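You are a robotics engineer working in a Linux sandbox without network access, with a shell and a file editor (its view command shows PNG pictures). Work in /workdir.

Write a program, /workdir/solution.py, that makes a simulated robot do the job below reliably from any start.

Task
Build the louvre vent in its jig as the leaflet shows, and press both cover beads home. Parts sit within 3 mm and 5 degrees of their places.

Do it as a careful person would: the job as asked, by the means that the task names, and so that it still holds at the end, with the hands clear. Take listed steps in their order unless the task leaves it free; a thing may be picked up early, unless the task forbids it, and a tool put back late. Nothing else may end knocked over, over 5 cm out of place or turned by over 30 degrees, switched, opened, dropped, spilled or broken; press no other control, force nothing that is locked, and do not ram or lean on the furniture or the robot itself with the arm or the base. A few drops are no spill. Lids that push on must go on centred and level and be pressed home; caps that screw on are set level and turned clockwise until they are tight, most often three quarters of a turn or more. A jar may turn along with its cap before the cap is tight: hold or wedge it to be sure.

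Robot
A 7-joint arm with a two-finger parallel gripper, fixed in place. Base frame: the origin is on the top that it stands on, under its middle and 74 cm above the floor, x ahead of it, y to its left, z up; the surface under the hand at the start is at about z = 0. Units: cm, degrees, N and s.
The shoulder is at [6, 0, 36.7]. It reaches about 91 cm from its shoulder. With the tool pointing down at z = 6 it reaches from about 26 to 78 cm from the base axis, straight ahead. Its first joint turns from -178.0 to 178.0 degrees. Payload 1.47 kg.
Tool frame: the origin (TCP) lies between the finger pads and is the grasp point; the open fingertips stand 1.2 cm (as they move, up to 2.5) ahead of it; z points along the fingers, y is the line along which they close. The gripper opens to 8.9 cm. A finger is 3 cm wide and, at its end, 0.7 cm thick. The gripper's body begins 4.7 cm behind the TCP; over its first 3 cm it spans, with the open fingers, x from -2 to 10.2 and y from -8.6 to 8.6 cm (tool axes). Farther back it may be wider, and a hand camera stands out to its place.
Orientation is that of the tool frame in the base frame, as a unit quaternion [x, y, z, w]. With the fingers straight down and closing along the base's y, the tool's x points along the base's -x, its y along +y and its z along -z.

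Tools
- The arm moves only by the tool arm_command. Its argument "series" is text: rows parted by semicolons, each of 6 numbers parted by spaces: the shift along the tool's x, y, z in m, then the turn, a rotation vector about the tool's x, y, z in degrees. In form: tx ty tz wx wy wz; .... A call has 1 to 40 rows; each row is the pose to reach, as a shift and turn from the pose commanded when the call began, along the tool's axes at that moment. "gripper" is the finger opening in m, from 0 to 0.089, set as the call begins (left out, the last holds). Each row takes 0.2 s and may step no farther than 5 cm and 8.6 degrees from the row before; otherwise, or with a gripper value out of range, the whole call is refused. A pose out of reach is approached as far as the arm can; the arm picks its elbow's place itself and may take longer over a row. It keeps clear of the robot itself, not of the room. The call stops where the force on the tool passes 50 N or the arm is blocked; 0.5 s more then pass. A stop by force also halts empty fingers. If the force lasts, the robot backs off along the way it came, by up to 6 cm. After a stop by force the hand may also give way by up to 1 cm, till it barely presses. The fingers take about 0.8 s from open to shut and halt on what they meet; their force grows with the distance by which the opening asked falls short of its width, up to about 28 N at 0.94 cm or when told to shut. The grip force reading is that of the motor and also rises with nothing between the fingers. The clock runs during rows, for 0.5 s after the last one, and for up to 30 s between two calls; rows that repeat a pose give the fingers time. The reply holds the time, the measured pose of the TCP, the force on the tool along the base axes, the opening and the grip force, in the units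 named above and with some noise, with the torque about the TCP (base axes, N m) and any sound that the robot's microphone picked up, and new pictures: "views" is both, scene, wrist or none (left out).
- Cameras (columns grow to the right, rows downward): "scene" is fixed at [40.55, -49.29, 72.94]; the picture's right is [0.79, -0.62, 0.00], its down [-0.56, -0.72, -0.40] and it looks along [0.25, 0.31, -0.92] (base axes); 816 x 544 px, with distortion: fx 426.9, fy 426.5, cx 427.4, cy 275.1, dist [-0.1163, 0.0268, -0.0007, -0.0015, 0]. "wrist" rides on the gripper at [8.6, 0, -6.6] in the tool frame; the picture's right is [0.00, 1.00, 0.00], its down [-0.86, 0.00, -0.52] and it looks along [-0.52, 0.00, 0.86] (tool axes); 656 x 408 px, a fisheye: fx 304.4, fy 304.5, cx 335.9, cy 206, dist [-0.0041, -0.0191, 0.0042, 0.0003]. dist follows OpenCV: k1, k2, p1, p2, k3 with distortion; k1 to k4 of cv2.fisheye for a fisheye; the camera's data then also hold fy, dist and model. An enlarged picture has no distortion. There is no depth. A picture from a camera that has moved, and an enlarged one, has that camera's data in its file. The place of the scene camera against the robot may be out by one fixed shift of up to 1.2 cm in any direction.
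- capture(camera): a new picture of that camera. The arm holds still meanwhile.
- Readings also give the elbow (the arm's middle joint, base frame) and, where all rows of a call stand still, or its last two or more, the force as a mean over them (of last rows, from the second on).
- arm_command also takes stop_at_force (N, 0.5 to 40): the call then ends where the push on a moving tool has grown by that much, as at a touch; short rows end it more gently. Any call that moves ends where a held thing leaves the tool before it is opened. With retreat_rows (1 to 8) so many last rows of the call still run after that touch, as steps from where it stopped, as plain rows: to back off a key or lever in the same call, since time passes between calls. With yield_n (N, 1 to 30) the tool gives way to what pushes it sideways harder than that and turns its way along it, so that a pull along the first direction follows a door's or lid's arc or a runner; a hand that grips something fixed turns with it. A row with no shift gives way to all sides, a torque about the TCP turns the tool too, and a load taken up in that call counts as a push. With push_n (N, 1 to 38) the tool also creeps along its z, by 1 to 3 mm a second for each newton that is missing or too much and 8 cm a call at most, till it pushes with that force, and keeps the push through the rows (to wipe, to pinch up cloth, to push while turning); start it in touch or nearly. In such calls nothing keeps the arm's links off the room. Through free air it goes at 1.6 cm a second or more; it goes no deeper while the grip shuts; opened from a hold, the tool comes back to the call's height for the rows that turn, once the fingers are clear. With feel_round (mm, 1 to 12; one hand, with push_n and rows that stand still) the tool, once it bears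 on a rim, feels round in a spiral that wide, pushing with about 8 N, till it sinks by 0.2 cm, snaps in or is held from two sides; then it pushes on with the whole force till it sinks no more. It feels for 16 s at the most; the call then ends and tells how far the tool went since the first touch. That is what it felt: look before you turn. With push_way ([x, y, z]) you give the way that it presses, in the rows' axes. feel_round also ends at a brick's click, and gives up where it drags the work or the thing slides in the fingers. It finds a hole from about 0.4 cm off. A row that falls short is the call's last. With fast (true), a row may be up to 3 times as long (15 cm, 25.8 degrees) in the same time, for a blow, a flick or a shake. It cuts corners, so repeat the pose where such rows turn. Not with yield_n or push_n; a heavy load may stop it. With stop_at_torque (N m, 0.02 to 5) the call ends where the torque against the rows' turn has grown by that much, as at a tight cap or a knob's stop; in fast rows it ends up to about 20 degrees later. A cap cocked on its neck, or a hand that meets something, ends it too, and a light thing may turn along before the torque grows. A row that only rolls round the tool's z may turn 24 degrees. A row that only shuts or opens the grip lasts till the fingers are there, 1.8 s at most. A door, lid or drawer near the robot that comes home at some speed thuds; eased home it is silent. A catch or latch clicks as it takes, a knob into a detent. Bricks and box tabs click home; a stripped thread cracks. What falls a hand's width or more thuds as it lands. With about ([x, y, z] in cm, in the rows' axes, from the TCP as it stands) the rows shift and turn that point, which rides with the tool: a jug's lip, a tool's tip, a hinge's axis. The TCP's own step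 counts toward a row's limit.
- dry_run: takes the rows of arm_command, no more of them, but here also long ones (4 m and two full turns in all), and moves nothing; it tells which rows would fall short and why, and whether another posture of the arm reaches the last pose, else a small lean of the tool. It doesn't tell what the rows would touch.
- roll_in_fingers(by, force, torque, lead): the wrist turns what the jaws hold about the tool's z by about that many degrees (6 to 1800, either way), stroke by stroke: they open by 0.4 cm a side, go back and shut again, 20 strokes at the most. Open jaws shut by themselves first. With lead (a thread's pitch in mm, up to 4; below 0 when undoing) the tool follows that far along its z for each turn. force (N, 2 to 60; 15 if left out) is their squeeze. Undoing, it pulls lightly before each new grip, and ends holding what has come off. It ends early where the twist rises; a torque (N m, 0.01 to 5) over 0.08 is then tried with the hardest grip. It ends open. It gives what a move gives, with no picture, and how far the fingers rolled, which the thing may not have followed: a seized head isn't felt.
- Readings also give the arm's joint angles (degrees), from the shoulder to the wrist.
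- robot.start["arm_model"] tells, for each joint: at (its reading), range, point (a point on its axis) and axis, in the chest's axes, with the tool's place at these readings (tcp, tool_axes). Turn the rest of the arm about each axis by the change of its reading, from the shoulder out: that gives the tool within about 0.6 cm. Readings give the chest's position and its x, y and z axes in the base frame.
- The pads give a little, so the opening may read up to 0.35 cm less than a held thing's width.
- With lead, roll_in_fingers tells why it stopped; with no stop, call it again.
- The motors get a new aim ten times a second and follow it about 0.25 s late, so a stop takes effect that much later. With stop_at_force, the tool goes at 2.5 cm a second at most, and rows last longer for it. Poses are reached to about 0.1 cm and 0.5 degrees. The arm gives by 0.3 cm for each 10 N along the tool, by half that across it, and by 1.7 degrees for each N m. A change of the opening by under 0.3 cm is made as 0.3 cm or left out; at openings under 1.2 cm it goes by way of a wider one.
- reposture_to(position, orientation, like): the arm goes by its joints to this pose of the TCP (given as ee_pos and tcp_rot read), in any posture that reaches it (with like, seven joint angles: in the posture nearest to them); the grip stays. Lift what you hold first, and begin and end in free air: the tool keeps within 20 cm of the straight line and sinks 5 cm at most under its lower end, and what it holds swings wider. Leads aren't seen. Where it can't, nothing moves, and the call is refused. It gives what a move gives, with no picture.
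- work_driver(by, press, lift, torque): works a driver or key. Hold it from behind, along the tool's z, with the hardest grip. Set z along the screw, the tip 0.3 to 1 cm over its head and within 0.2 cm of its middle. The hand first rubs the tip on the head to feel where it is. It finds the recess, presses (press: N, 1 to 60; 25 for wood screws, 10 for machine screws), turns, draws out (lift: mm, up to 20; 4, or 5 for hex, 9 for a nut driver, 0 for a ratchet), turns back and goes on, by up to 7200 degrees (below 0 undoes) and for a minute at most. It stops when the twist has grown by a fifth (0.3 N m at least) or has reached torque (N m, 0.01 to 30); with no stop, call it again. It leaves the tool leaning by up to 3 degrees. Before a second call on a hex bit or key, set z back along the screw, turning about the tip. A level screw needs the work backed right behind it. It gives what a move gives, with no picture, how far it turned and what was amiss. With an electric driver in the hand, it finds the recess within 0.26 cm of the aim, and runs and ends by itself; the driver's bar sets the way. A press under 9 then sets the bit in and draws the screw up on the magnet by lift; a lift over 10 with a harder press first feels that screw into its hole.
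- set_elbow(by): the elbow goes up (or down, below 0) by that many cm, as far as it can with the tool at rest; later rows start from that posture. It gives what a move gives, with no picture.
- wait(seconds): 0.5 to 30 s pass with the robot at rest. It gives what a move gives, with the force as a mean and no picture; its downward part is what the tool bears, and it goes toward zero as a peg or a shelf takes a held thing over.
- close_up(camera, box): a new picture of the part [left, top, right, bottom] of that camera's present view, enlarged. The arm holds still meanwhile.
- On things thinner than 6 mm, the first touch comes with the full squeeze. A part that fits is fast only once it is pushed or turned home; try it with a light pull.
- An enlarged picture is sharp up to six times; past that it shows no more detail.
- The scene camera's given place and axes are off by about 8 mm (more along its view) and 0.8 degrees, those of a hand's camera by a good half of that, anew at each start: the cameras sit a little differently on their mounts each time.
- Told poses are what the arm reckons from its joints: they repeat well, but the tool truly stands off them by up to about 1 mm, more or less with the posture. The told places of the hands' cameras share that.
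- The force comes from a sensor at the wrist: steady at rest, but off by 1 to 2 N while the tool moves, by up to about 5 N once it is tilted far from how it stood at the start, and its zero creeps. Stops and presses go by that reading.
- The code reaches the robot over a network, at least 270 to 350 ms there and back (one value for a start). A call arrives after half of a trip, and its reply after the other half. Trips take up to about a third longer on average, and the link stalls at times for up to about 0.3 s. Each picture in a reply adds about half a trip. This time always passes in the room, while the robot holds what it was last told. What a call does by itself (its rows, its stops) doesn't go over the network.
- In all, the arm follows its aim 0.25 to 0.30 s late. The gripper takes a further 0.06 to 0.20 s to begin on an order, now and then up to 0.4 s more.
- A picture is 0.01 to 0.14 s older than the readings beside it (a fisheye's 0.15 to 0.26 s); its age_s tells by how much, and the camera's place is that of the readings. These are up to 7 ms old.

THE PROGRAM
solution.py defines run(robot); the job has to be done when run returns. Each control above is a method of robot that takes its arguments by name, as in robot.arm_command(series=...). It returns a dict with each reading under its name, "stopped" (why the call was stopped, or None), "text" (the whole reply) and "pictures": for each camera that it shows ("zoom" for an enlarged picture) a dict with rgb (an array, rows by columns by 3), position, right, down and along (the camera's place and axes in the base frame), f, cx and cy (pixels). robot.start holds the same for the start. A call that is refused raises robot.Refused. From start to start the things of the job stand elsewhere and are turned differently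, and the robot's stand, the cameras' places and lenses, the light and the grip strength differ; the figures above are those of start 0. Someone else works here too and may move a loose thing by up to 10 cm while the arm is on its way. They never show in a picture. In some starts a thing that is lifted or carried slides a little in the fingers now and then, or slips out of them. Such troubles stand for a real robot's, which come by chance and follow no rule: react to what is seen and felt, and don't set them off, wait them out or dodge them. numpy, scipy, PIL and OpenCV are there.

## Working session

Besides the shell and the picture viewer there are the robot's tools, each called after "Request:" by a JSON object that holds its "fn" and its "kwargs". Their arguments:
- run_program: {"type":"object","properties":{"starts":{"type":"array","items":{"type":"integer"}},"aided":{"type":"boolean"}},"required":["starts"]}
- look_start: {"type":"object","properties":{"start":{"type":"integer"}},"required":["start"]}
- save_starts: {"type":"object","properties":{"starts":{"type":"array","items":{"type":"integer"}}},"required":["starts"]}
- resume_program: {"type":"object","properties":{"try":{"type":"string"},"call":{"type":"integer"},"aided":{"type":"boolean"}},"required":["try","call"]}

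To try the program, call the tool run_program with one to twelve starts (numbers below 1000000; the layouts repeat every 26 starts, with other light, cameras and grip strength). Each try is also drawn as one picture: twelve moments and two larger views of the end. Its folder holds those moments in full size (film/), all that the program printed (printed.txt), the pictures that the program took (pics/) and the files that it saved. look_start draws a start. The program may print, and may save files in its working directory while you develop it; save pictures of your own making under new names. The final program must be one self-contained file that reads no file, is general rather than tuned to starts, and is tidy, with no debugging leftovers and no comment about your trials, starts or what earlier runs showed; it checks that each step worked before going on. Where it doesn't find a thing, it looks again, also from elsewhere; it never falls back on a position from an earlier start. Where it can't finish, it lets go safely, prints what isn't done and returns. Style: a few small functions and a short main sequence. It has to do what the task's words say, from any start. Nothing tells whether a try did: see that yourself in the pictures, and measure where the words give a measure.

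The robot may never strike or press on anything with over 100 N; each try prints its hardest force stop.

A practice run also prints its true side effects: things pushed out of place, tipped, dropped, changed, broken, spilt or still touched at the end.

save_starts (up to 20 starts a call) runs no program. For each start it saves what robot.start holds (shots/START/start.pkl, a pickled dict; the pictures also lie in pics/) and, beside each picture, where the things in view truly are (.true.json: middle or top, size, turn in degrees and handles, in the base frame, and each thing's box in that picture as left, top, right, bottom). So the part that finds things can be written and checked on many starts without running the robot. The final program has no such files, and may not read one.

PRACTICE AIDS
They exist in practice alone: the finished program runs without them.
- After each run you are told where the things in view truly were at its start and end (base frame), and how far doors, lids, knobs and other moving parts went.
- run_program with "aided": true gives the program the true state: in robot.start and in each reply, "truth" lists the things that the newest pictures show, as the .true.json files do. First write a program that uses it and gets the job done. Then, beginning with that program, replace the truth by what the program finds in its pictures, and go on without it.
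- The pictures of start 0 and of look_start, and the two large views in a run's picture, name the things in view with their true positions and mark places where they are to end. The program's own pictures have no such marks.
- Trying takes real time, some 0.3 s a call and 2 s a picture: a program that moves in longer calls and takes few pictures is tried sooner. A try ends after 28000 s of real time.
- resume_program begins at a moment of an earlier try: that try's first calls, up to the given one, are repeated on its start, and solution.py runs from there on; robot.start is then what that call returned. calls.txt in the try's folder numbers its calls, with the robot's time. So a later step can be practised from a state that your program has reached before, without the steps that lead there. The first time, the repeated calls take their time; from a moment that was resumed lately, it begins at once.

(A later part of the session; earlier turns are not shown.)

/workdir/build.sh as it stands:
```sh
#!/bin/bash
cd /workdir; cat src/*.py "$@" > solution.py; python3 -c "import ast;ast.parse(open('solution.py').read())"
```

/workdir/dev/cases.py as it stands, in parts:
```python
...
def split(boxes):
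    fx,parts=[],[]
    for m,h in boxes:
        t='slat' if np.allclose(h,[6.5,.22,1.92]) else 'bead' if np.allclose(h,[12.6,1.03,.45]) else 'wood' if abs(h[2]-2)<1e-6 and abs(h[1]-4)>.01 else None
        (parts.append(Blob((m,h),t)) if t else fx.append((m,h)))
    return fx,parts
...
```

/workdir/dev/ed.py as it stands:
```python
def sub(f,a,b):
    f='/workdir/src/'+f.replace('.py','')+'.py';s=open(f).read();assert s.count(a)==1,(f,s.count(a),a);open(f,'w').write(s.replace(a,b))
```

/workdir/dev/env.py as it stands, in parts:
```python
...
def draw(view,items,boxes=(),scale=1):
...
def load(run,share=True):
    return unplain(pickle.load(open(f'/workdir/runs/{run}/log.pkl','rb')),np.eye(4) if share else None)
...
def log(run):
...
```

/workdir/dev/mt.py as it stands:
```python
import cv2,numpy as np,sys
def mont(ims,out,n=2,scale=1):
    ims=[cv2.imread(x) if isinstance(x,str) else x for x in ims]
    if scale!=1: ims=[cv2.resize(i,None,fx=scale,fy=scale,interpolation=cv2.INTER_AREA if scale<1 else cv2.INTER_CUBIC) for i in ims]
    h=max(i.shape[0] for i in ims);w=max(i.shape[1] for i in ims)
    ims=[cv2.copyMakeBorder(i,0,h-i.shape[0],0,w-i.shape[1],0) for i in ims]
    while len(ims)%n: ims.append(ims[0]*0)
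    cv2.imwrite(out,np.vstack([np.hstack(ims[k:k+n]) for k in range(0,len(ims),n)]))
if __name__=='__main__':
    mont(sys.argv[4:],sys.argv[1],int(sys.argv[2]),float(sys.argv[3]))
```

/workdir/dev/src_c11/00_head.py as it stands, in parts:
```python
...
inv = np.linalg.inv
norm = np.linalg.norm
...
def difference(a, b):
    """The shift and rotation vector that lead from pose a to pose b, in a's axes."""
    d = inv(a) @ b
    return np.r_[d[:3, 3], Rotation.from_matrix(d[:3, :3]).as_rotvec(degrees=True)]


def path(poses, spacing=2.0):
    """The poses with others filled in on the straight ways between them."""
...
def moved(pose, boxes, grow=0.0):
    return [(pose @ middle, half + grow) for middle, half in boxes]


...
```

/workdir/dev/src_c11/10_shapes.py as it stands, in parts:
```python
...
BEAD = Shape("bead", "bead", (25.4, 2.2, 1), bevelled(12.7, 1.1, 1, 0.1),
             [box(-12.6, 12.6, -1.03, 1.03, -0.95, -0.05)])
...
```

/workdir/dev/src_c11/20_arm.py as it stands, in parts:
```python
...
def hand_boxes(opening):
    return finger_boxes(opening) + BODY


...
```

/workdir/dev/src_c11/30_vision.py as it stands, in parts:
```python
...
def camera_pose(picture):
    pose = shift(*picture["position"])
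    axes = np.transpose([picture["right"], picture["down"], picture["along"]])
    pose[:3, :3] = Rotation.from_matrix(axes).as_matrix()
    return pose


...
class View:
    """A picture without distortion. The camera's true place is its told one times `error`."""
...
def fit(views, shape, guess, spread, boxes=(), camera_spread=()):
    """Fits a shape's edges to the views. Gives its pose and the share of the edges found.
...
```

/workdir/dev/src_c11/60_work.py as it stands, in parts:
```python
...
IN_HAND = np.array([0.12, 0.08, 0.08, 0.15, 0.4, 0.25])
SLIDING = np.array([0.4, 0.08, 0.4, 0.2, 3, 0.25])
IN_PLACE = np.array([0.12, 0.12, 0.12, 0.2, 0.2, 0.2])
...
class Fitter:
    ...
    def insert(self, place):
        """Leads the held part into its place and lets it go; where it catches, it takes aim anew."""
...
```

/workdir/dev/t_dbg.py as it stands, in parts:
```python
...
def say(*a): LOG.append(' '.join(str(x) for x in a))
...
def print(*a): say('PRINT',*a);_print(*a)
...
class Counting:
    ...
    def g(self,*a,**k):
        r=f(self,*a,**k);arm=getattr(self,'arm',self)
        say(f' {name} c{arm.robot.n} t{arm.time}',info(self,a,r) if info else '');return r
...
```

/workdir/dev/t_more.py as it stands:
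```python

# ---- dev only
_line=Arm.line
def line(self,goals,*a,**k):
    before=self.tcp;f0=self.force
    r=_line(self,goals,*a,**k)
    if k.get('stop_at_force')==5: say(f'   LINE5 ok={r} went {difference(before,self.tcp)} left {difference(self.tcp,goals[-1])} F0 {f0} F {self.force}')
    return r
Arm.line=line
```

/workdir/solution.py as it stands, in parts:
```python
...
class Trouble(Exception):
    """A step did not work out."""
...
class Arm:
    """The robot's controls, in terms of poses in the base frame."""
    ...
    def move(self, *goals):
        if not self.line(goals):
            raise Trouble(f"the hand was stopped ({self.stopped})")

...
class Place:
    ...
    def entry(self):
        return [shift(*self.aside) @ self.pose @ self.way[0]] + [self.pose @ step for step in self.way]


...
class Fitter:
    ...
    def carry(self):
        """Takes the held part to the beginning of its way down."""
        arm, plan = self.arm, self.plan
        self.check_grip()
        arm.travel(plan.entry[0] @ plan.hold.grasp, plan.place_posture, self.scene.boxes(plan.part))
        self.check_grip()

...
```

Request:
{"fn": "resume_program", "kwargs": {"try": "027_start133", "call": 412, "aided": true}}

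```text
start 133: the program ran to its end; ended at 875 s after 10 calls; force stops 0; side effects: none; picture: runs/029_start133/film.png
truly, at the start (base frame, cm): louvre slat middle [41.9, 7.6, 2.5], turned -45.0 degrees; louvre slat middle [44.4, 5.1, 2.5], turned -45.0 degrees; louvre slat middle [46.8, 2.7, 2.5], turned -45.0 degrees; louvre slat middle [49.3, 0.2, 2.5], turned -45.0 degrees; louvre slat middle [51.8, -2.3, 2.5], turned -45.0 degrees; louvre slat middle [54.3, -4.8, 2.5], turned -45.0 degrees; louvre side middle [5.5, 29.7, 2.0], turned 58.0 degrees; louvre end middle [41.6, -17.5, 2.0], turned 113.0 degrees; louvre side middle [-2.6, 35.0, 2.0], turned 58.0 degrees; louvre end middle [27.5, -0.9, 2.0], turned -47.0 degrees; cover bead middle [-8.2, 42.4, 1.1], turned 36.0 degrees; cover bead middle [-13.3, 48.0, 0.9], turned -134.0 degrees; leaflet middle [37.0, 38.3, 13.3], turned -45.0 degrees
truly, at the end (base frame, cm): louvre slat middle [28.5, 14.0, 3.0], turned 135.0 degrees; louvre slat middle [26.3, 16.2, 3.0], turned 135.0 degrees; louvre slat middle [24.1, 18.4, 3.0], turned -45.0 degrees; louvre slat middle [21.9, 20.6, 3.0], turned -45.0 degrees; louvre slat middle [19.8, 22.8, 3.0], turned -45.0 degrees; louvre slat middle [17.5, 24.9, 3.0], turned -45.0 degrees; louvre side middle [17.9, 14.4, 2.8], turned -45.0 degrees; louvre end middle [30.9, 11.6, 2.8], turned 135.0 degrees; louvre side middle [28.0, 24.5, 2.8], turned -45.0 degrees; louvre end middle [15.1, 27.4, 2.8], turned -45.0 degrees; cover bead middle [17.9, 14.4, 5.0], turned -45.0 degrees; cover bead middle [-13.3, 48.0, 0.9], turned -134.0 degrees; leaflet middle [37.0, 38.3, 13.3], turned -45.0 degrees
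The vent is built and both beads have snapped home.
```

```bash
cd /workdir && cut -c1-900 runs/029_start133/log.txt
```

```text
grasp now [[ 1.   -0.   -0.    4.65]
 [-0.   -1.    0.   -0.02]
 [-0.   -0.   -1.    1.7 ]
 [ 0.    0.    0.    1.  ]]
hold [-0.    0.02  0.01  0.11 -0.04  0.1 ] [[ 1.    0.    0.    4.65]
 [ 0.   -1.   -0.    0.  ]
 [ 0.    0.   -1.    1.71]
 [ 0.    0.    0.    1.  ]]
TRUTH [{'name': 'louvre side', 'centre': [17.9, 14.4, 2.8], 'size': [25.4, 2.2, 4.0], 'yaw': -45.0, 'tilt': 0, 'foot_top_z': [0.8, 4.8]}, {'name': 'louvre side', 'centre': [28.0, 24.5, 2.8], 'size': [25.4, 2.2, 4.0], 'yaw': -45.0, 'tilt': 0, 'foot_top_z': [0.8, 4.8]}, {'name': 'cover bead', 'centre': [20.9, 17.7, 5.7], 'size': [25.4, 2.2, 1.8], 'yaw': -45.0, 'tilt': 4, 'foot_top_z': [4.6, 6.7]}, {'name': 'cover bead', 'centre': [-13.3, 48.0, 0.9], 'size': [25.4, 2.2, 1.8], 'yaw': -134.0, 'tilt': 0, 'foot_top_z': [0.0, 1.8]}]
  fit#0 bead v[0] 0.66 d=[-0.14 -0.01 -0.    0.    0.01 -0.12]
  refit#fit#1 bead v[0] 0.84 d=[-0.11  0.   -0.13  0.    1.26  0.07]
 measure_held c400 t862.6 slid [-0.11  0.   -0.13  0.    1.26  0.07]
  fit#2 group v[0] 0.77 d=[ 0.1   0.07  0.09 -0.03 -0.03  0.04]
 sight c400 t862.6 seat [ 0.1   0.07  0.09 -0.03 -0.03  0.04]
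   LINE5 ok=True went [ 0.01 -0.01  0.5   0.11 -0.04  0.  ] left [ 0.05  0.06  0.1  -0.02 -0.21 -0.23] F0 [-0.4  0.1 -0.2] F [0.1 0.3 0.1]
 touch c403 t868.9 left 0.14 [ 0.05  0.08  0.1  -0.09 -0.06 -0.12] F[ 0.  -0.3  0.5]
 grip c405 t872.3 2.90 -> 2.87
 release c406 t874.5 
PRINT The vent is built and both beads have snapped home.
cam [ 0.18  0.13 -0.24 -0.09  0.62  0.2 ] t 874.5
```

```bash
cd /workdir && cat > dev/b1.py <<'E'
exec(open('/workdir/dev/env.py').read())
L=log('029_start133');v0=L['views'][0];f0=L['fits'][0];g=L['fits'][2]
mount=inv(v0.tcp)@v0.told;held0=inv(v0.tcp)@f0['guess']
def pic(run,n):
    j=json.load(open(f'/workdir/runs/{run}/pics/{n:03d}_zoom.json'));j['rgb']=cv2.imread(f'/workdir/runs/{run}/pics/{n:03d}_zoom.png')[:,:,::-1];return j
import os
n0=sorted(f for f in os.listdir('/workdir/runs/029_start133/pics') if 'zoom.json' in f);print(n0)
off=v0.told[:3,3]-pic('029_start133',int(n0[-1][:3]))['position'];print('off',off)
ims=[]
for n in (0,466,473,480,495,517,545):
    if n:
        j=pic('027_start133',n);j['position']=np.array(j['position'])+off
        tcp=camera_pose(j)@inv(mount);v=View(j,v0.error,moved(tcp,hand_boxes(2.2)))
    else: v,tcp=v0,v0.tcp
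    guess=tcp@held0
    out=[]
    for f,sp in ((fit,IN_HAND),(refit,SLIDING),(refit,SLIDING+[0,0,0,4,0,0])):
        p,s=f([v],BEAD,guess,sp) if f is fit else f([v],BEAD,guess,sp,L['bench'])
        out.append(f'{s:.2f} {difference(guess,p)}')
        if n in (0,466) and f is refit: ims.append(draw(v,[(BEAD,p)],scale=2)[300:1100,400:900])
    seat,s=fit([v],g['S'],g['guess'],IN_PLACE,g['boxes'])
    print(n,*out,f'seat {s:.2f}',difference(g['guess'],seat),sep=' | ')
mont(ims,'/workdir/pics/m.png',4)
E
python3 dev/b1.py
```

```text
['463_zoom.json', '466_zoom.json']
off [-0.22 -0.03  0.02]
0 | 0.66 [-0.14 -0.01 -0.    0.    0.01 -0.12] | 0.83 [-0.11  0.   -0.12  0.    1.32  0.07] | 0.84 [-0.11 -0.   -0.13  1.5   1.23  0.06] | seat 0.77 | [ 0.1   0.07  0.09 -0.03 -0.02  0.05]
466 | 0.81 [-0.12 -0.   -0.03  0.    0.19 -0.05] | 0.83 [-0.09 -0.   -0.    0.    1.14  0.05] | 0.82 [-0.09 -0.01 -0.01  1.25  1.12  0.04] | seat 0.79 | [ 0.07  0.12  0.08 -0.02 -0.02  0.06]
473 | 0.75 [-0.12 -0.    0.    0.   -0.02 -0.09] | 0.85 [-0.08  0.01 -0.06  0.    0.97  0.05] | 0.83 [-0.08  0.   -0.05  1.66  0.97  0.04] | seat 0.77 | [ 0.07  0.12  0.08 -0.01 -0.03  0.05]
480 | 0.70 [-0.11 -0.    0.01  0.   -0.08 -0.11] | 0.86 [-0.07  0.01 -0.09  0.    1.01  0.06] | 0.82 [-0.06  0.   -0.09  1.82  1.02  0.05] | seat 0.83 | [ 0.07  0.11  0.09 -0.02 -0.02  0.08]
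495 | 0.79 [-0.06 -0.01 -0.01  0.    0.05 -0.06] | 0.85 [-0.05  0.   -0.07  0.01  0.92  0.06] | 0.82 [-0.04 -0.   -0.07  2.33  0.85  0.03] | seat 0.85 | [ 0.05  0.11  0.09 -0.02 -0.01  0.07]
517 | 0.81 [-0.03 -0.   -0.05  0.    0.16  0.03] | 0.86 [-0.14  0.   -0.12  0.01  0.03  0.03] | 0.87 [-0.14 -0.   -0.13  2.61 -0.08  0.01] | seat 0.80 | [ 0.06  0.14  0.07 -0.01 -0.02  0.05]
545 | 0.74 [-0.02 -0.    0.01  0.   -0.24 -0.02] | 0.82 [-0.16  0.01 -0.27  0.01 -1.99 -0.08] | 0.85 [-0.16  0.   -0.35  2.93 -2.54 -0.06] | seat 0.86 | [ 0.08  0.12  0.06 -0.02 -0.02  0.08]
```

View /workdir/pics/m.png

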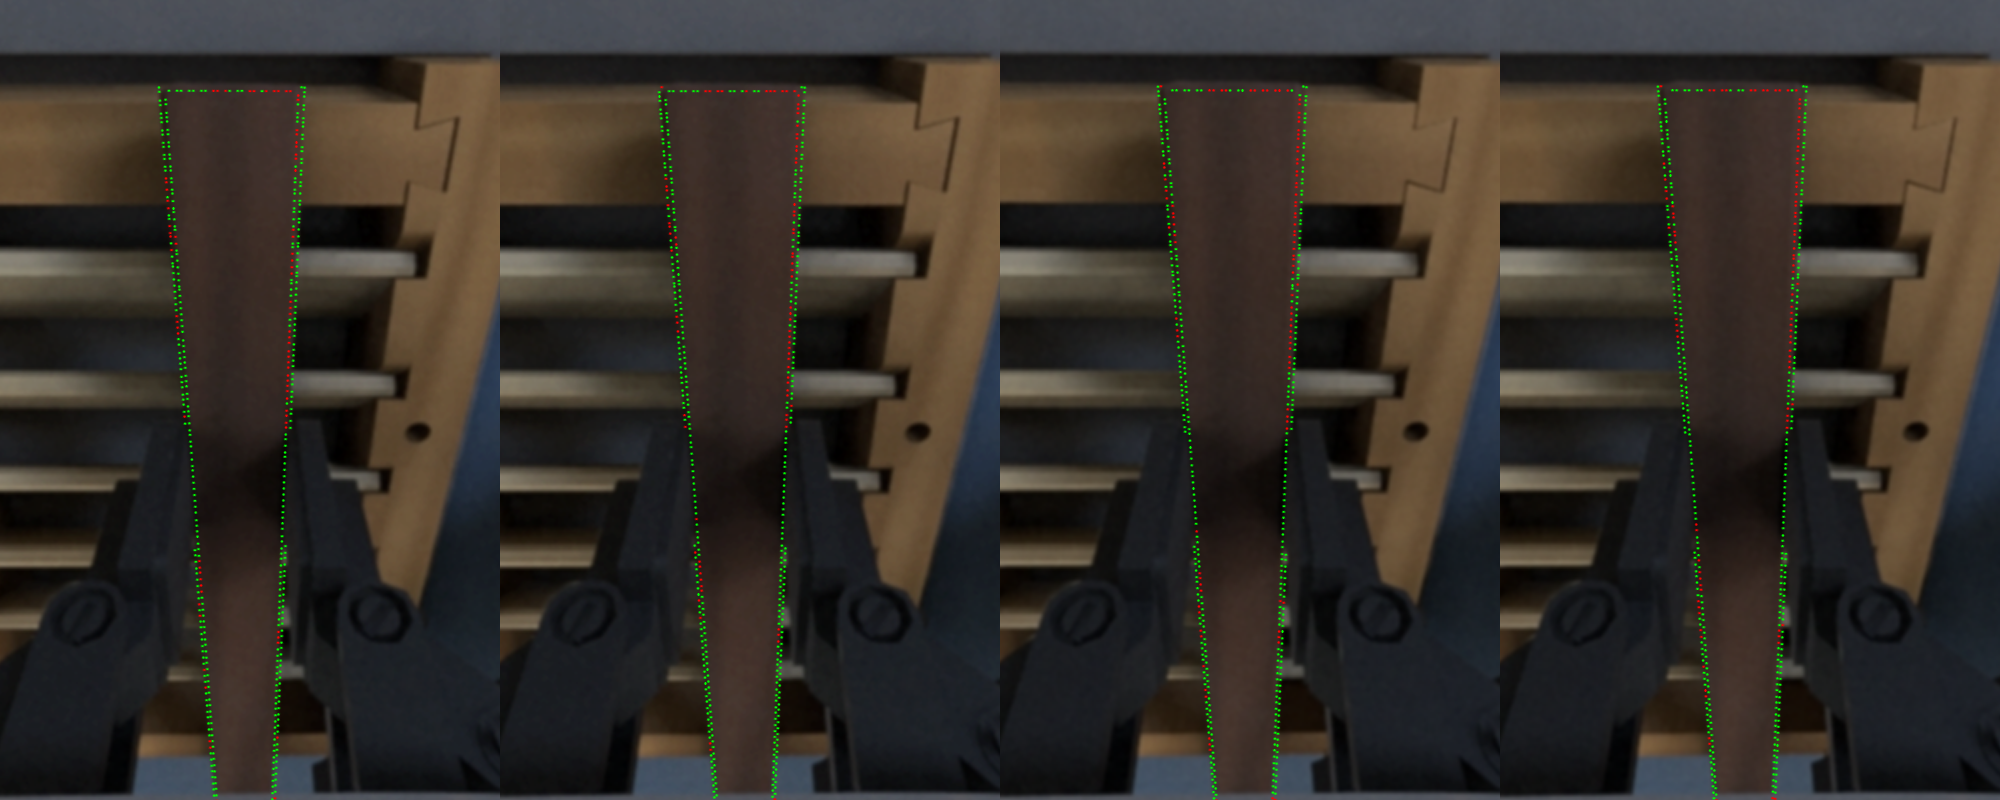

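```bash
cd /workdir && cat dev/ed.py && python3 - <<'E'
import sys;sys.path.insert(0,'dev')
from ed import sub
sub('30_vision','''        smooth = (np.minimum(one, two) > 0) & ((fold > 0.9) | end_grain) & (fold < 0.999)
''','''        inner = (np.minimum(one, two) > 0.05) & (fold < 0.999)
        smooth = inner & ((fold > 0.9) | end_grain)
''')
sub('30_vision','''        inner = (np.minimum(one, two) > 0) & (fold < 0.999)
''','')
E
python3 dev/b1.py; cat dev/held.py | head -30; cat dev/h3.py | head -40
```

```text
def sub(f,a,b):
    f='/workdir/src/'+f.replace('.py','')+'.py';s=open(f).read();assert s.count(a)==1,(f,s.count(a),a);open(f,'w').write(s.replace(a,b))
['463_zoom.json', '466_zoom.json']
off [-0.22 -0.03  0.02]
0 | 0.66 [-0.14 -0.01 -0.    0.    0.01 -0.12] | 0.85 [-0.11  0.   -0.12  0.    1.31  0.07] | 0.85 [-0.11 -0.   -0.13  1.39  1.22  0.06] | seat 0.78 | [ 0.1   0.07  0.09 -0.03 -0.02  0.05]
466 | 0.81 [-0.12 -0.   -0.03  0.    0.19 -0.05] | 0.83 [-0.08 -0.   -0.01  0.    1.12  0.05] | 0.83 [-0.08 -0.01 -0.01  1.23  1.11  0.04] | seat 0.79 | [ 0.07  0.12  0.08 -0.02 -0.02  0.06]
473 | 0.75 [-0.12 -0.    0.    0.   -0.02 -0.09] | 0.85 [-0.08  0.01 -0.06  0.    0.95  0.05] | 0.85 [-0.08  0.   -0.06  1.53  0.97  0.04] | seat 0.79 | [ 0.07  0.12  0.08 -0.01 -0.03  0.05]
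480 | 0.70 [-0.11 -0.    0.01  0.   -0.08 -0.11] | 0.86 [-0.08  0.01 -0.09  0.    1.02  0.05] | 0.85 [-0.08  0.   -0.09  1.64  1.01  0.04] | seat 0.83 | [ 0.07  0.11  0.09 -0.02 -0.02  0.08]
495 | 0.79 [-0.06 -0.01 -0.01  0.    0.05 -0.06] | 0.87 [-0.02  0.   -0.07  0.01  0.92  0.06] | 0.87 [-0.02 -0.   -0.07  2.36  0.87  0.03] | seat 0.85 | [ 0.05  0.11  0.09 -0.02 -0.01  0.07]
517 | 0.81 [-0.03 -0.   -0.05  0.    0.16  0.03] | 0.86 [-0.14  0.   -0.12  0.01  0.03  0.03] | 0.87 [-0.14 -0.   -0.13  2.61 -0.08  0.01] | seat 0.80 | [ 0.06  0.14  0.07 -0.01 -0.02  0.05]
545 | 0.74 [-0.02 -0.    0.01  0.   -0.24 -0.02] | 0.82 [-0.16  0.01 -0.27  0.01 -1.99 -0.08] | 0.85 [-0.16  0.   -0.35  2.93 -2.54 -0.06] | seat 0.86 | [ 0.08  0.12  0.06 -0.02 -0.02  0.08]
from env import *
S=pickle.load(open('/workdir/dev/held.pkl','rb'))
def case(i):
    s=S[i];V=[]
    for d in s['V']:
        v=View.__new__(View);v.__dict__.update(d);v.image=np.log(cv2.imdecode(d['image'],cv2.IMREAD_UNCHANGED).astype(np.float32)+12);V.append(v)
    return V,{'side':SIDES.get(s['hand']),'end':END,'bead':BEAD,'slat':SLAT}[s['shape']],s['guess']
def slid(v,guess,pose):
    pad=shift(*apply(inv(guess)@v.tcp,[0,0,1.9]));return difference(guess@pad,pose@pad)
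from held import *
SP=np.array([.4,.08,.4,.2,3,.25]);out={}
for i in range(int(sys.argv[1]),len(S),2):
    V,sh,g=case(i);p,s=refit(V,sh,g,SP,S[i]['bench']);out[i]=(p,s);d=slid(V[0],g,p)
    if s<.75 or abs(d[4])>.7 or abs(d[[0,2]]).max()>.2: print(i,S[i]['run'][-2:],sh.name,f"{S[i]['share']:.2f} -> {s:.2f}",d,flush=True)
pickle.dump(out,open(f'held_new{sys.argv[1]}.pkl','wb'))
```

View /workdir/pics/m.png

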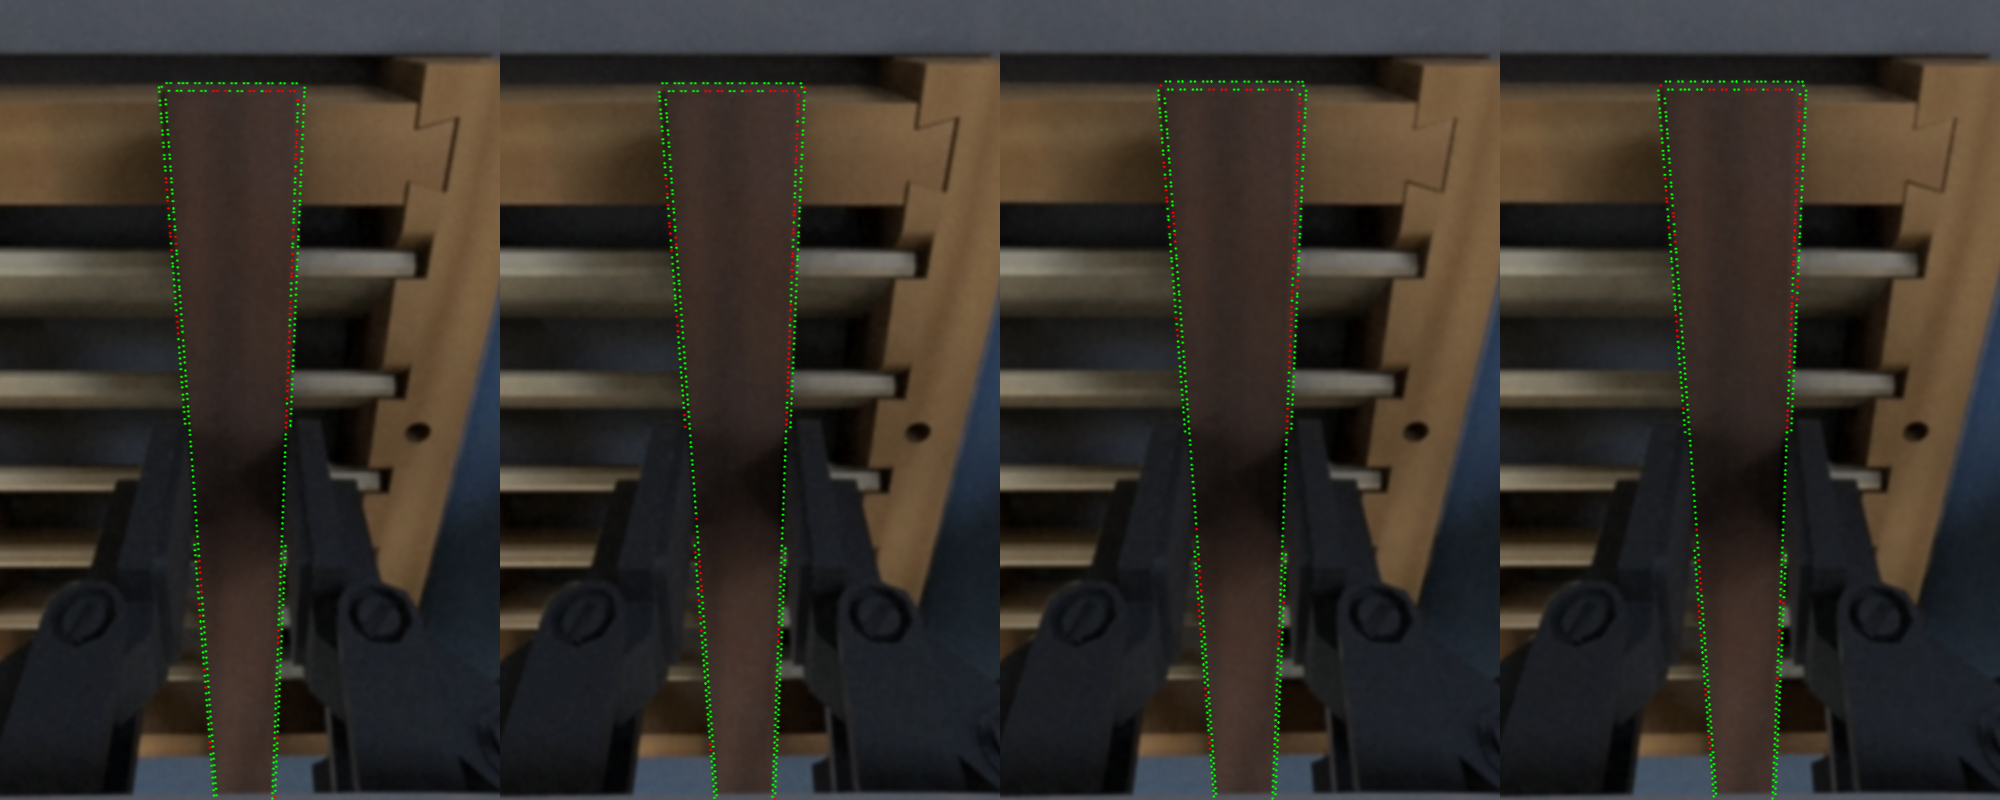

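```bash
cd /workdir && cat > dev/b2.py <<'E'
exec(open('/workdir/dev/env.py').read())
import os
for run in sys.argv[1:]:
  for d in sorted(glob.glob(f'/workdir/runs/{run}*')):
    ns=sorted(int(f.split('_')[0]) for f in os.listdir(d+'/pics') if 'zoom.json' in f)
    P=[camera_pose(json.load(open(f'{d}/pics/{n:03d}_zoom.json'))) for n in ns];i=0
    while i<len(P):
        j=i
        while j+1<len(P) and norm((P[j+1]-P[j])[:3,3])<1.2: j+=1
        if j-i>=6:
            print(d[-12:],ns[i],ns[j],j-i+1)
            print(np.array([difference(P[i],p) for p in P[i+1:j+1]]).T)
        i=j+1
E
python3 dev/b2.py 027_start132 027_start133 027_start139
```

```text
027_start132 283 372 12
[[ 0.05  0.01  0.08  0.07  0.11  0.04  0.03  0.05  0.07  0.11  0.02]
 [ 0.1   0.1   0.17  0.17  0.22 -0.42 -1.13 -1.51 -1.53 -1.96 -2.04]
 [-0.02 -0.09 -0.09 -0.17 -0.13  0.44  1.1   1.49  1.46  1.81  1.81]
 [ 0.41  0.58  0.91  1.17  0.72 -1.68 -3.66 -5.12 -5.18 -6.78 -7.13]
 [-0.15 -0.15 -0.24 -0.3  -0.51 -0.21 -0.27 -0.36 -0.27 -0.21 -0.06]
 [ 0.14  0.04  0.15 -0.1   0.05  0.02 -0.11 -0.2  -0.01  0.05 -0.01]]
027_start132 622 702 12
[[-0.16 -0.18 -0.15 -0.21 -0.25 -0.25 -0.4  -0.37 -0.48 -0.52 -0.58]
 [-0.02  0.1   0.06  0.03  0.05  0.01  0.05  0.09  0.03  0.08  0.06]
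 [ 0.12  0.07  0.05  0.04  0.07  0.06  0.03  0.03  0.06  0.05  0.04]
 [ 0.06  0.09  0.13  0.15  0.18  0.21  0.25  0.33  0.32  0.37  0.41]
 [-0.01  0.09 -0.   -0.12  0.03  0.06  0.15 -0.08 -0.09 -0.09 -0.08]
 [ 0.02  0.02 -0.05 -0.14 -0.06 -0.11 -0.08  0.3   0.34  0.31  0.29]]
027_start133 466 545 12
[[-0.    0.02  0.05  0.03 -0.11 -0.06 -0.18 -0.18 -0.16 -0.16 -0.2 ]
 [ 0.04  0.17  0.27  0.23  0.13  0.05 -0.03 -0.11 -0.2  -0.43 -0.68]
 [ 0.02  0.   -0.05 -0.05  0.02  0.01  0.03  0.06  0.08  0.02  0.08]
 [ 0.02  0.31  0.45 -0.   -0.28 -0.63 -0.91 -1.38 -1.62 -2.26 -3.13]
 [-0.01 -0.08 -0.23 -0.41 -0.34 -0.35 -0.25 -0.35 -0.5  -0.41 -0.53]
 [-0.03 -0.13 -0.02  0.09  0.09  0.14 -0.22  0.1   0.   -0.09 -0.16]]
027_start133 781 860 12
[[ 0.21  0.23  0.25  0.31  0.31  0.37  0.42  0.49  0.42  0.47  0.49]
 [-0.    0.02  0.06  0.02  0.02  0.06  0.04  0.03  0.04 -0.01  0.07]
 [ 0.02  0.08  0.05  0.04  0.04  0.02 -0.    0.01  0.03  0.08 -0.  ]
 [-0.16 -0.02  0.12  0.17  0.27  0.38  0.48  0.7   0.63  0.68  0.81]
 [-0.08  0.02  0.02  0.22  0.24  0.32  0.46  0.33  0.63  0.61  0.65]
 [ 0.05 -0.03 -0.07  0.16  0.09  0.09  0.12  0.29  0.26  0.24  0.28]]
027_start139 109 191 10
[[-0.15 -0.25 -0.34 -0.37 -0.32 -0.32 -0.32 -0.28 -0.57]
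 [ 0.32  0.75  0.39  0.24  0.28  0.24  0.3  -0.28 -0.31]
 [-0.19 -0.66 -0.1  -0.23 -0.27 -0.25 -0.46 -0.13  0.06]
 [ 2.01  3.12  1.14  0.86  0.88  0.7   0.29 -0.25 -1.46]
 [ 0.77  0.71  1.24  1.62  1.59  1.62  1.6   1.8   1.67]
 [-0.21 -0.35 -0.09  0.01  0.25  0.1   0.2   0.34  0.13]]
```

```bash
cd /workdir && python3 - <<'E'
import sys;sys.path.insert(0,'dev')
from ed import sub
sub('20_arm','''    def touch(self, goals, force=6, spacing=0.3):''','''    def back_off(self, *goals):
        """Goes back into free air. A stop may have shifted the pose that rows count from, so that is set anew."""
        self.move(*goals)
        self.swing(self.aim, self.joints)

    def touch(self, goals, force=6, spacing=0.3):''')
sub('60_work','''                   (1.5, 0.5, 0), (-1.5, -0.5, 0), (0, 2, 0), (0, -2, 0)])''','''                   (1.5, 1, 0), (-1.5, -1, 0), (1.5, -1, 0), (-1.5, 1, 0), (0, 2, 0), (0, -2, 0)])''')
sub('60_work','''            arm.move(above)
        raise Trouble("it cannot be put down")''','''            arm.back_off(above)
        raise Trouble("it cannot be put down")''')
sub('60_work','''        self.carry()
        for x, y, yaw in place.play * DITHER:
            arm.move(place.entry()[0] @ inv(self.held))
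''','''        self.carry()
        arm.move(place.entry()[0] @ inv(self.held))
        for x, y, yaw in place.play * DITHER:
''')
sub('60_work','''            arm.move(hover)
        raise Trouble("it does not go in")''','''            arm.back_off(hover, place.entry()[0] @ inv(self.held))
        raise Trouble("it does not go in")''')
E
cat >> dev/t_more.py <<'E'
_swing=Arm.swing
def swing(self,goal,posture):
    j,t=self.joints,self.tcp;_swing(self,goal,posture)
    if posture is j: say(f'   ANCHOR before {difference(t,goal)} after {difference(self.tcp,goal)} joints {self.joints-j} t {self.time}')
Arm.swing=swing
E
cat > dev/t_off.py <<'E'

# ---- dev only: the first two aims are off on purpose
DITHER=np.vstack([[(2.5,2.5,0),(-1,-3,0)],DITHER])
E
./build.sh dev/t_dbg.py dev/t_more.py dev/t_off.py; grep -n "def insert" -A18 solution.py; cat dev/mock.py | grep -n "def " | head -30
```

```text
1572:    def insert(self, place):
1573-        """Leads the held part into its place and lets it go; where it catches, it takes aim anew."""
1574-        arm = self.arm
1575-        self.carry()
1576-        arm.move(place.entry()[0] @ inv(self.held))
1577-        for x, y, yaw in place.play * DITHER:
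1578-            seat = self.sight(place) @ shift(x, y) @ turn(z=yaw)
1579-            hover, mouth, *down = (seat @ step @ inv(self.held) for step in place.way)
1580-            arm.move(self.plan.hold.withdrawn(hover, 0.3) @ turn(z=0.7), hover)
1581-            slack = max(0.35, norm(difference(mouth, down[-1])[:3]) / 4)
1582-            entered = arm.line([mouth], 0.15, stop_at_force=5) and arm.touch(down, 15, 0.2) < slack
1583-            self.check_grip()
1584-            if entered:
1585-                return self.release()
1586-            arm.back_off(hover, place.entry()[0] @ inv(self.held))
1587-        raise Trouble("it does not go in")
1588-
1589-    def deviation(self, part, place):
1590-        """How far a part that has been let go stands off its place."""
4:    def __init__(s,n):
7:    def reply(s):
10:    def wait(s,seconds): return s.reply()
11:    def reposture_to(s,position,orientation,like):
13:    def arm_command(s,series,gripper=None,**k):
22:    def close_up(s,camera,box):
26:def scene(n):
```

Request:
{"fn": "run_program", "kwargs": {"starts": [132,139,131]}}

```text
start 132: the program ran to its end; ended at 1321 s after 738 calls; force stops 0; side effects: none; picture: runs/030_start132/film.png
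truly, at the start (base frame, cm): louvre slat middle [41.9, 14.7, 2.5], turned -45.0 degrees; louvre slat middle [44.4, 12.2, 2.5], turned -45.0 degrees; louvre slat middle [46.8, 9.7, 2.5], turned -45.0 degrees; louvre slat middle [49.3, 7.3, 2.5], turned -45.0 degrees; louvre slat middle [51.8, 4.8, 2.5], turned -45.0 degrees; louvre slat middle [54.3, 2.3, 2.5], turned -45.0 degrees; louvre side middle [4.7, 36.0, 2.0], turned 43.0 degrees; louvre end middle [29.4, -18.7, 2.0], turned 7.0 degrees; louvre side middle [-9.0, 66.3, 2.0], turned -137.0 degrees; louvre end middle [66.5, 3.6, 2.0], turned -22.0 degrees; cover bead middle [2.6, 54.0, 1.2], turned 45.0 degrees; cover bead middle [-1.2, 57.8, 1.2], turned 45.0 degrees
truly, at the end (base frame, cm): louvre slat middle [28.5, 21.1, 3.0], turned -45.0 degrees; louvre slat middle [26.3, 23.3, 3.0], turned 135.0 degrees; louvre slat middle [24.1, 25.5, 3.0], turned 135.0 degrees; louvre slat middle [21.9, 27.6, 3.0], turned 135.0 degrees; louvre slat middle [19.7, 29.8, 3.0], turned 135.0 degrees; louvre slat middle [17.5, 32.0, 3.0], turned 135.0 degrees; louvre side middle [18.0, 21.5, 2.8], turned -45.0 degrees; louvre end middle [15.0, 34.5, 2.8], turned 135.0 degrees; louvre side middle [28.0, 31.6, 2.8], turned -45.0 degrees; louvre end middle [30.9, 18.6, 2.8], turned -45.0 degrees; cover bead middle [28.0, 31.6, 4.9], turned -45.0 degrees; cover bead middle [18.0, 21.5, 4.9], turned -45.0 degrees; leaflet middle [36.1, 44.3, 13.3], turned -45.0 degrees
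Mishap with a part (side): the arm was stopped on its way (the held thing left the tool; the commanded pose is now the measured one).
The vent is built and both beads have snapped home.

start 139: the program ran to its end; ended at 1614 s after 886 calls; force stops 0; side effects: none; picture: runs/030_start139/film.png
truly, at the start (base frame, cm): louvre slat middle [40.0, -19.3, 2.5], turned -90.0 degrees; louvre slat middle [40.0, -22.8, 2.5], turned -90.0 degrees; louvre slat middle [40.0, -26.3, 2.5], turned -90.0 degrees; louvre slat middle [40.0, -29.8, 2.5], turned -90.0 degrees; louvre slat middle [40.0, -33.3, 2.5], turned -90.0 degrees; louvre slat middle [40.0, -36.8, 2.5], turned -90.0 degrees; louvre side middle [28.4, 22.5, 2.0], turned -176.0 degrees; louvre end middle [20.2, 2.4, 2.0], turned -150.0 degrees; louvre side middle [26.5, 29.6, 2.0], turned 9.0 degrees; louvre end middle [12.9, -20.2, 2.0], turned 141.0 degrees; cover bead middle [40.0, 36.3, 1.2], turned 0.0 degrees; cover bead middle [37.1, 48.8, 1.0], turned -134.0 degrees; leaflet middle [58.7, 5.5, 13.3], turned -90.0 degrees
truly, at the end (base frame, cm): louvre slat middle [34.9, -5.3, 3.0], turned 90.0 degrees; louvre slat middle [34.9, -2.2, 3.0], turned 90.0 degrees; louvre slat middle [34.9, 0.9, 3.0], turned 90.0 degrees; louvre slat middle [35.0, 4.0, 3.0], turned 90.0 degrees; louvre slat middle [35.0, 7.1, 3.0], turned 90.0 degrees; louvre slat middle [35.0, 10.2, 3.0], turned 90.0 degrees; louvre side middle [27.9, 2.5, 2.8], turned -90.0 degrees; louvre end middle [35.0, 13.7, 2.8], turned -90.0 degrees; louvre side middle [42.1, 2.5, 2.8], turned -90.0 degrees; louvre end middle [35.0, -8.7, 2.8], turned -90.0 degrees; cover bead middle [42.1, 2.5, 4.9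], turned 90.0 degrees; cover bead middle [27.9, 2.5, 4.9], turned 90.0 degrees; leaflet middle [58.7, 5.5, 13.3], turned -90.0 degrees
Mishap with a part (side): the arm was stopped on its way (the held thing left the tool; the commanded pose is now the measured one).
Mishap with a part (side): the picture does not show it clearly in the fingers.
The vent is built and both beads have snapped home.

start 131: the program ran to its end; ended at 1241 s after 686 calls; force stops 0; side effects: none; picture: runs/030_start131/film.png
truly, at the start (base frame, cm): louvre slat middle [35.0, -19.3, 2.5], turned -90.0 degrees; louvre slat middle [35.0, -22.8, 2.5], turned -90.0 degrees; louvre slat middle [35.0, -26.3, 2.5], turned -90.0 degrees; louvre slat middle [35.0, -29.8, 2.5], turned -90.0 degrees; louvre slat middle [35.0, -33.3, 2.5], turned -90.0 degrees; louvre slat middle [35.0, -36.8, 2.5], turned -90.0 degrees; louvre side middle [25.5, 23.1, 2.0], turned 1.0 degrees; louvre end middle [23.6, -31.8, 2.0], turned -179.0 degrees; louvre side middle [29.4, 29.8, 2.0], turned 6.0 degrees; louvre end middle [11.0, -20.5, 2.0], turned 145.0 degrees; cover bead middle [35.0, 36.3, 1.2], turned 0.0 degrees; cover bead middle [32.9, 49.1, 1.0], turned 39.0 degrees; leaflet middle [53.7, 5.5, 13.3], turned -90.0 degrees
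truly, at the end (base frame, cm): louvre slat middle [30.0, -5.3, 3.0], turned 90.0 degrees; louvre slat middle [30.0, -2.2, 3.0], turned -90.0 degrees; louvre slat middle [30.0, 0.9, 3.0], turned 90.0 degrees; louvre slat middle [30.0, 4.0, 3.0], turned -90.0 degrees; louvre slat middle [30.0, 7.1, 3.0], turned -90.0 degrees; louvre slat middle [30.0, 10.2, 3.0], turned -90.0 degrees; louvre side middle [22.9, 2.5, 2.8], turned -90.0 degrees; louvre end middle [30.0, 13.7, 2.8], turned -90.0 degrees; louvre side middle [37.1, 2.5, 2.8], turned -90.0 degrees; louvre end middle [30.0, -8.7, 2.8], turned -90.0 degrees; cover bead middle [37.1, 2.5, 4.9], turned 90.0 degrees; cover bead middle [22.9, 2.5, 4.9], turned -90.0 degrees; leaflet middle [53.7, 5.5, 13.3], turned -90.0 degrees
Mishap with a part (side): the fingers met something on their way down.
Mishap with a part (slat): the hand was stopped (stopped in row 8: the held thing left the tool; the commanded pose is now the measured one).
The vent is built and both beads have snapped home.
```

```bash
cd /workdir; python3 - <<'E'
import re,glob,numpy as np
np.set_printoptions(precision=2,suppress=True,linewidth=170)
B,A,J=[],[],[]
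for f in sorted(glob.glob('runs/030_*/log.txt')):
    t=open(f).read()
    for m in re.finditer(r'ANCHOR before \[(.*?)\] after \[(.*?)\] joints \[(.*?)\]',t):
        for L,s in zip((B,A,J),m.groups()): L.append(np.array(s.split(),float))
    print(f,'refused',t.count('REFUSED'),'attempts per pick',[seg.count(' sight ') for seg in t.split(' pick ')[1:]])
B,A,J=map(np.array,(B,A,J));print(len(B))
print('before',np.sort(np.linalg.norm(B[:,:3],axis=1)))
print('after',np.sort(np.linalg.norm(A[:,:3],axis=1)))
print('joints',np.sort(abs(J).max(1)))
E
grep -h REFUSED runs/030_*/log.txt | cut -c1-260 | head
```

```text
runs/030_start131/log.txt refused 3 attempts per pick [4, 3, 2, 5, 3, 3, 3, 3, 3, 3, 4, 3]
runs/030_start132/log.txt refused 4 attempts per pick [3, 0, 3, 6, 5, 3, 6, 4, 3, 3, 3, 3, 3]
runs/030_start139/log.txt refused 3 attempts per pick [0, 0, 6, 3, 3, 3, 3, 12, 3, 3, 3, 3, 3, 4, 4]
101
before [0.02 0.02 0.02 0.02 0.03 0.03 0.03 0.03 0.03 0.04 0.04 0.04 0.04 0.04 0.04 0.04 0.04 0.04 0.04 0.04 0.05 0.05 0.05 0.05 0.05 0.05 0.05 0.05 0.05 0.05 0.05 0.05 0.05
 0.05 0.05 0.05 0.06 0.06 0.06 0.06 0.06 0.06 0.06 0.06 0.06 0.06 0.06 0.06 0.06 0.06 0.06 0.06 0.07 0.07 0.07 0.07 0.07 0.07 0.07 0.08 0.08 0.08 0.08 0.08 0.08 0.08
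 0.08 0.08 0.08 0.08 0.08 0.08 0.08 0.08 0.09 0.09 0.09 0.09 0.09 0.09 0.09 0.09 0.09 0.09 0.1  0.1  0.1  0.1  0.1  0.11 0.12 0.12 0.12 0.13 0.13 0.15 0.16 0.17 0.17
 0.18 0.25]
after [0.01 0.01 0.02 0.02 0.02 0.02 0.02 0.02 0.02 0.02 0.03 0.03 0.03 0.03 0.03 0.03 0.03 0.04 0.04 0.04 0.04 0.04 0.04 0.04 0.04 0.04 0.04 0.04 0.05 0.05 0.05 0.05 0.05
 0.05 0.05 0.05 0.05 0.05 0.05 0.05 0.05 0.05 0.05 0.05 0.05 0.05 0.05 0.06 0.06 0.06 0.06 0.06 0.06 0.06 0.06 0.06 0.06 0.06 0.06 0.06 0.06 0.06 0.06 0.07 0.07 0.07
 0.07 0.07 0.07 0.07 0.07 0.07 0.07 0.07 0.07 0.07 0.07 0.08 0.08 0.08 0.08 0.08 0.08 0.08 0.08 0.08 0.09 0.09 0.09 0.09 0.09 0.09 0.09 0.09 0.1  0.1  0.1  0.11 0.11
 0.12 0.13]
joints [0.  0.  0.  0.  0.  0.  0.  0.  0.  0.  0.  0.  0.  0.  0.  0.  0.  0.  0.  0.  0.  0.  0.  0.  0.  0.  0.  0.  0.  0.  0.  0.  0.  0.1 0.1 0.1 0.1 0.1 0.1 0.1 0.1 0.1
 0.1 0.1 0.1 0.1 0.1 0.1 0.1 0.1 0.1 0.1 0.1 0.1 0.1 0.1 0.1 0.1 0.1 0.1 0.1 0.1 0.1 0.2 0.2 0.2 0.2 0.2 0.2 0.2 0.2 0.2 0.2 0.2 0.2 0.2 0.2 0.2 0.3 0.3 0.3 0.4 0.4 0.4
 0.4 0.6 0.6 0.6 0.6 0.7 0.7 0.7 0.7 0.7 0.8 0.8 1.  1.1 1.3 1.6 1.7]
   REFUSED 137 reposture_to it found no way there; nothing moved {'position': array([34.17, 30.46, 22.22]), 'like': array([ 42.73,  -3.26, -13.85, 150.  , -98.89, -13.15, -38.91]), 'orientation': array([0.08, 0.95, 0.25, 0.15])} from [ 44.3  -1.4  -7.8 151.  -
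   REFUSED 563 reposture_to it found no way there; nothing moved {'position': array([41.33, 35.17, 13.65]), 'like': array([ 72.7 ,  22.9 , -35.45, 135.65, -69.36,  -6.82, -64.46]), 'orientation': array([0.02, 0.97, 0.12, 0.21])} from [ 82.   24.2 -17.3 126.2 -
   REFUSED 564 reposture_to it found no way there; nothing moved {'position': array([36.91, 17.28, 11.85]), 'like': array([  62.18,   21.38,  -52.5 ,  145.07, -106.12,  -27.43, -141.13]), 'orientation': array([-0.67,  0.73,  0.02,  0.13])} from [ 60.9  21.1 -2
   REFUSED 66 reposture_to it found no way there; nothing moved {'position': array([ 4.91, 46.4 , 16.45]), 'like': array([ 88.95,  13.07, -11.32, 139.74, -88.69,  -9.72,   3.16]), 'orientation': array([ 0.11,  0.96,  0.24, -0.04])} from [ 72.7   8.8   0.4 143.
   REFUSED 67 reposture_to it found no way there; nothing moved {'position': array([23.81, 21.97, 14.17]), 'like': array([  54.3 ,   14.74,  -22.57,  138.94, -146.86,  -35.01,   48.57]), 'orientation': array([ 0.38,  0.92,  0.04, -0.1 ])} from [ 93.   12.2 -14
   REFUSED 618 reposture_to it found no way there; nothing moved {'position': array([ 7.41, 60.41, 35.52]), 'like': array([ 95.87,   6.29, -14.93, 122.22, -82.67,  -1.21, -39.53]), 'orientation': array([-0.19,  0.88,  0.41,  0.16])} from [ 83.5  15.5  -2.9 104
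   REFUSED 619 reposture_to it found no way there; nothing moved {'position': array([ 9.32, 32.95, 17.94]), 'like': array([  80.23,   11.72,  -24.96,  141.25, -126.16,  -39.26, -129.21]), 'orientation': array([ 0.91, -0.34, -0.21, -0.07])} from [ 85.3   6.1  -
   REFUSED 282 reposture_to it found no way there; nothing moved {'position': array([43.44,  8.54, 30.54]), 'like': array([ 11.24, -11.92,  21.09, 138.3 , 140.95, -30.71, -19.88]), 'orientation': array([-0.63,  0.71, -0.24,  0.2 ])} from [ 26.1  -6.3  11.4 145
   REFUSED 387 reposture_to it found no way there; nothing moved {'position': array([47.12,  9.24, 18.26]), 'like': array([ 81.23,  11.4 , -81.85, 150.  , -83.45, -13.32, 112.33]), 'orientation': array([ 0.95, -0.19,  0.24, -0.08])} from [  92.9   26.8 -114.1 
   REFUSED 762 reposture_to it found no way there; nothing moved {'position': array([32.37, -2.1 , 11.86]), 'like': array([  48.95,   25.1 ,  -66.28,  144.93, -134.41,  -32.94, -145.84]), 'orientation': array([ 0.71, -0.71, -0.  ,  0.  ])} from [  63.8   16.2 
```

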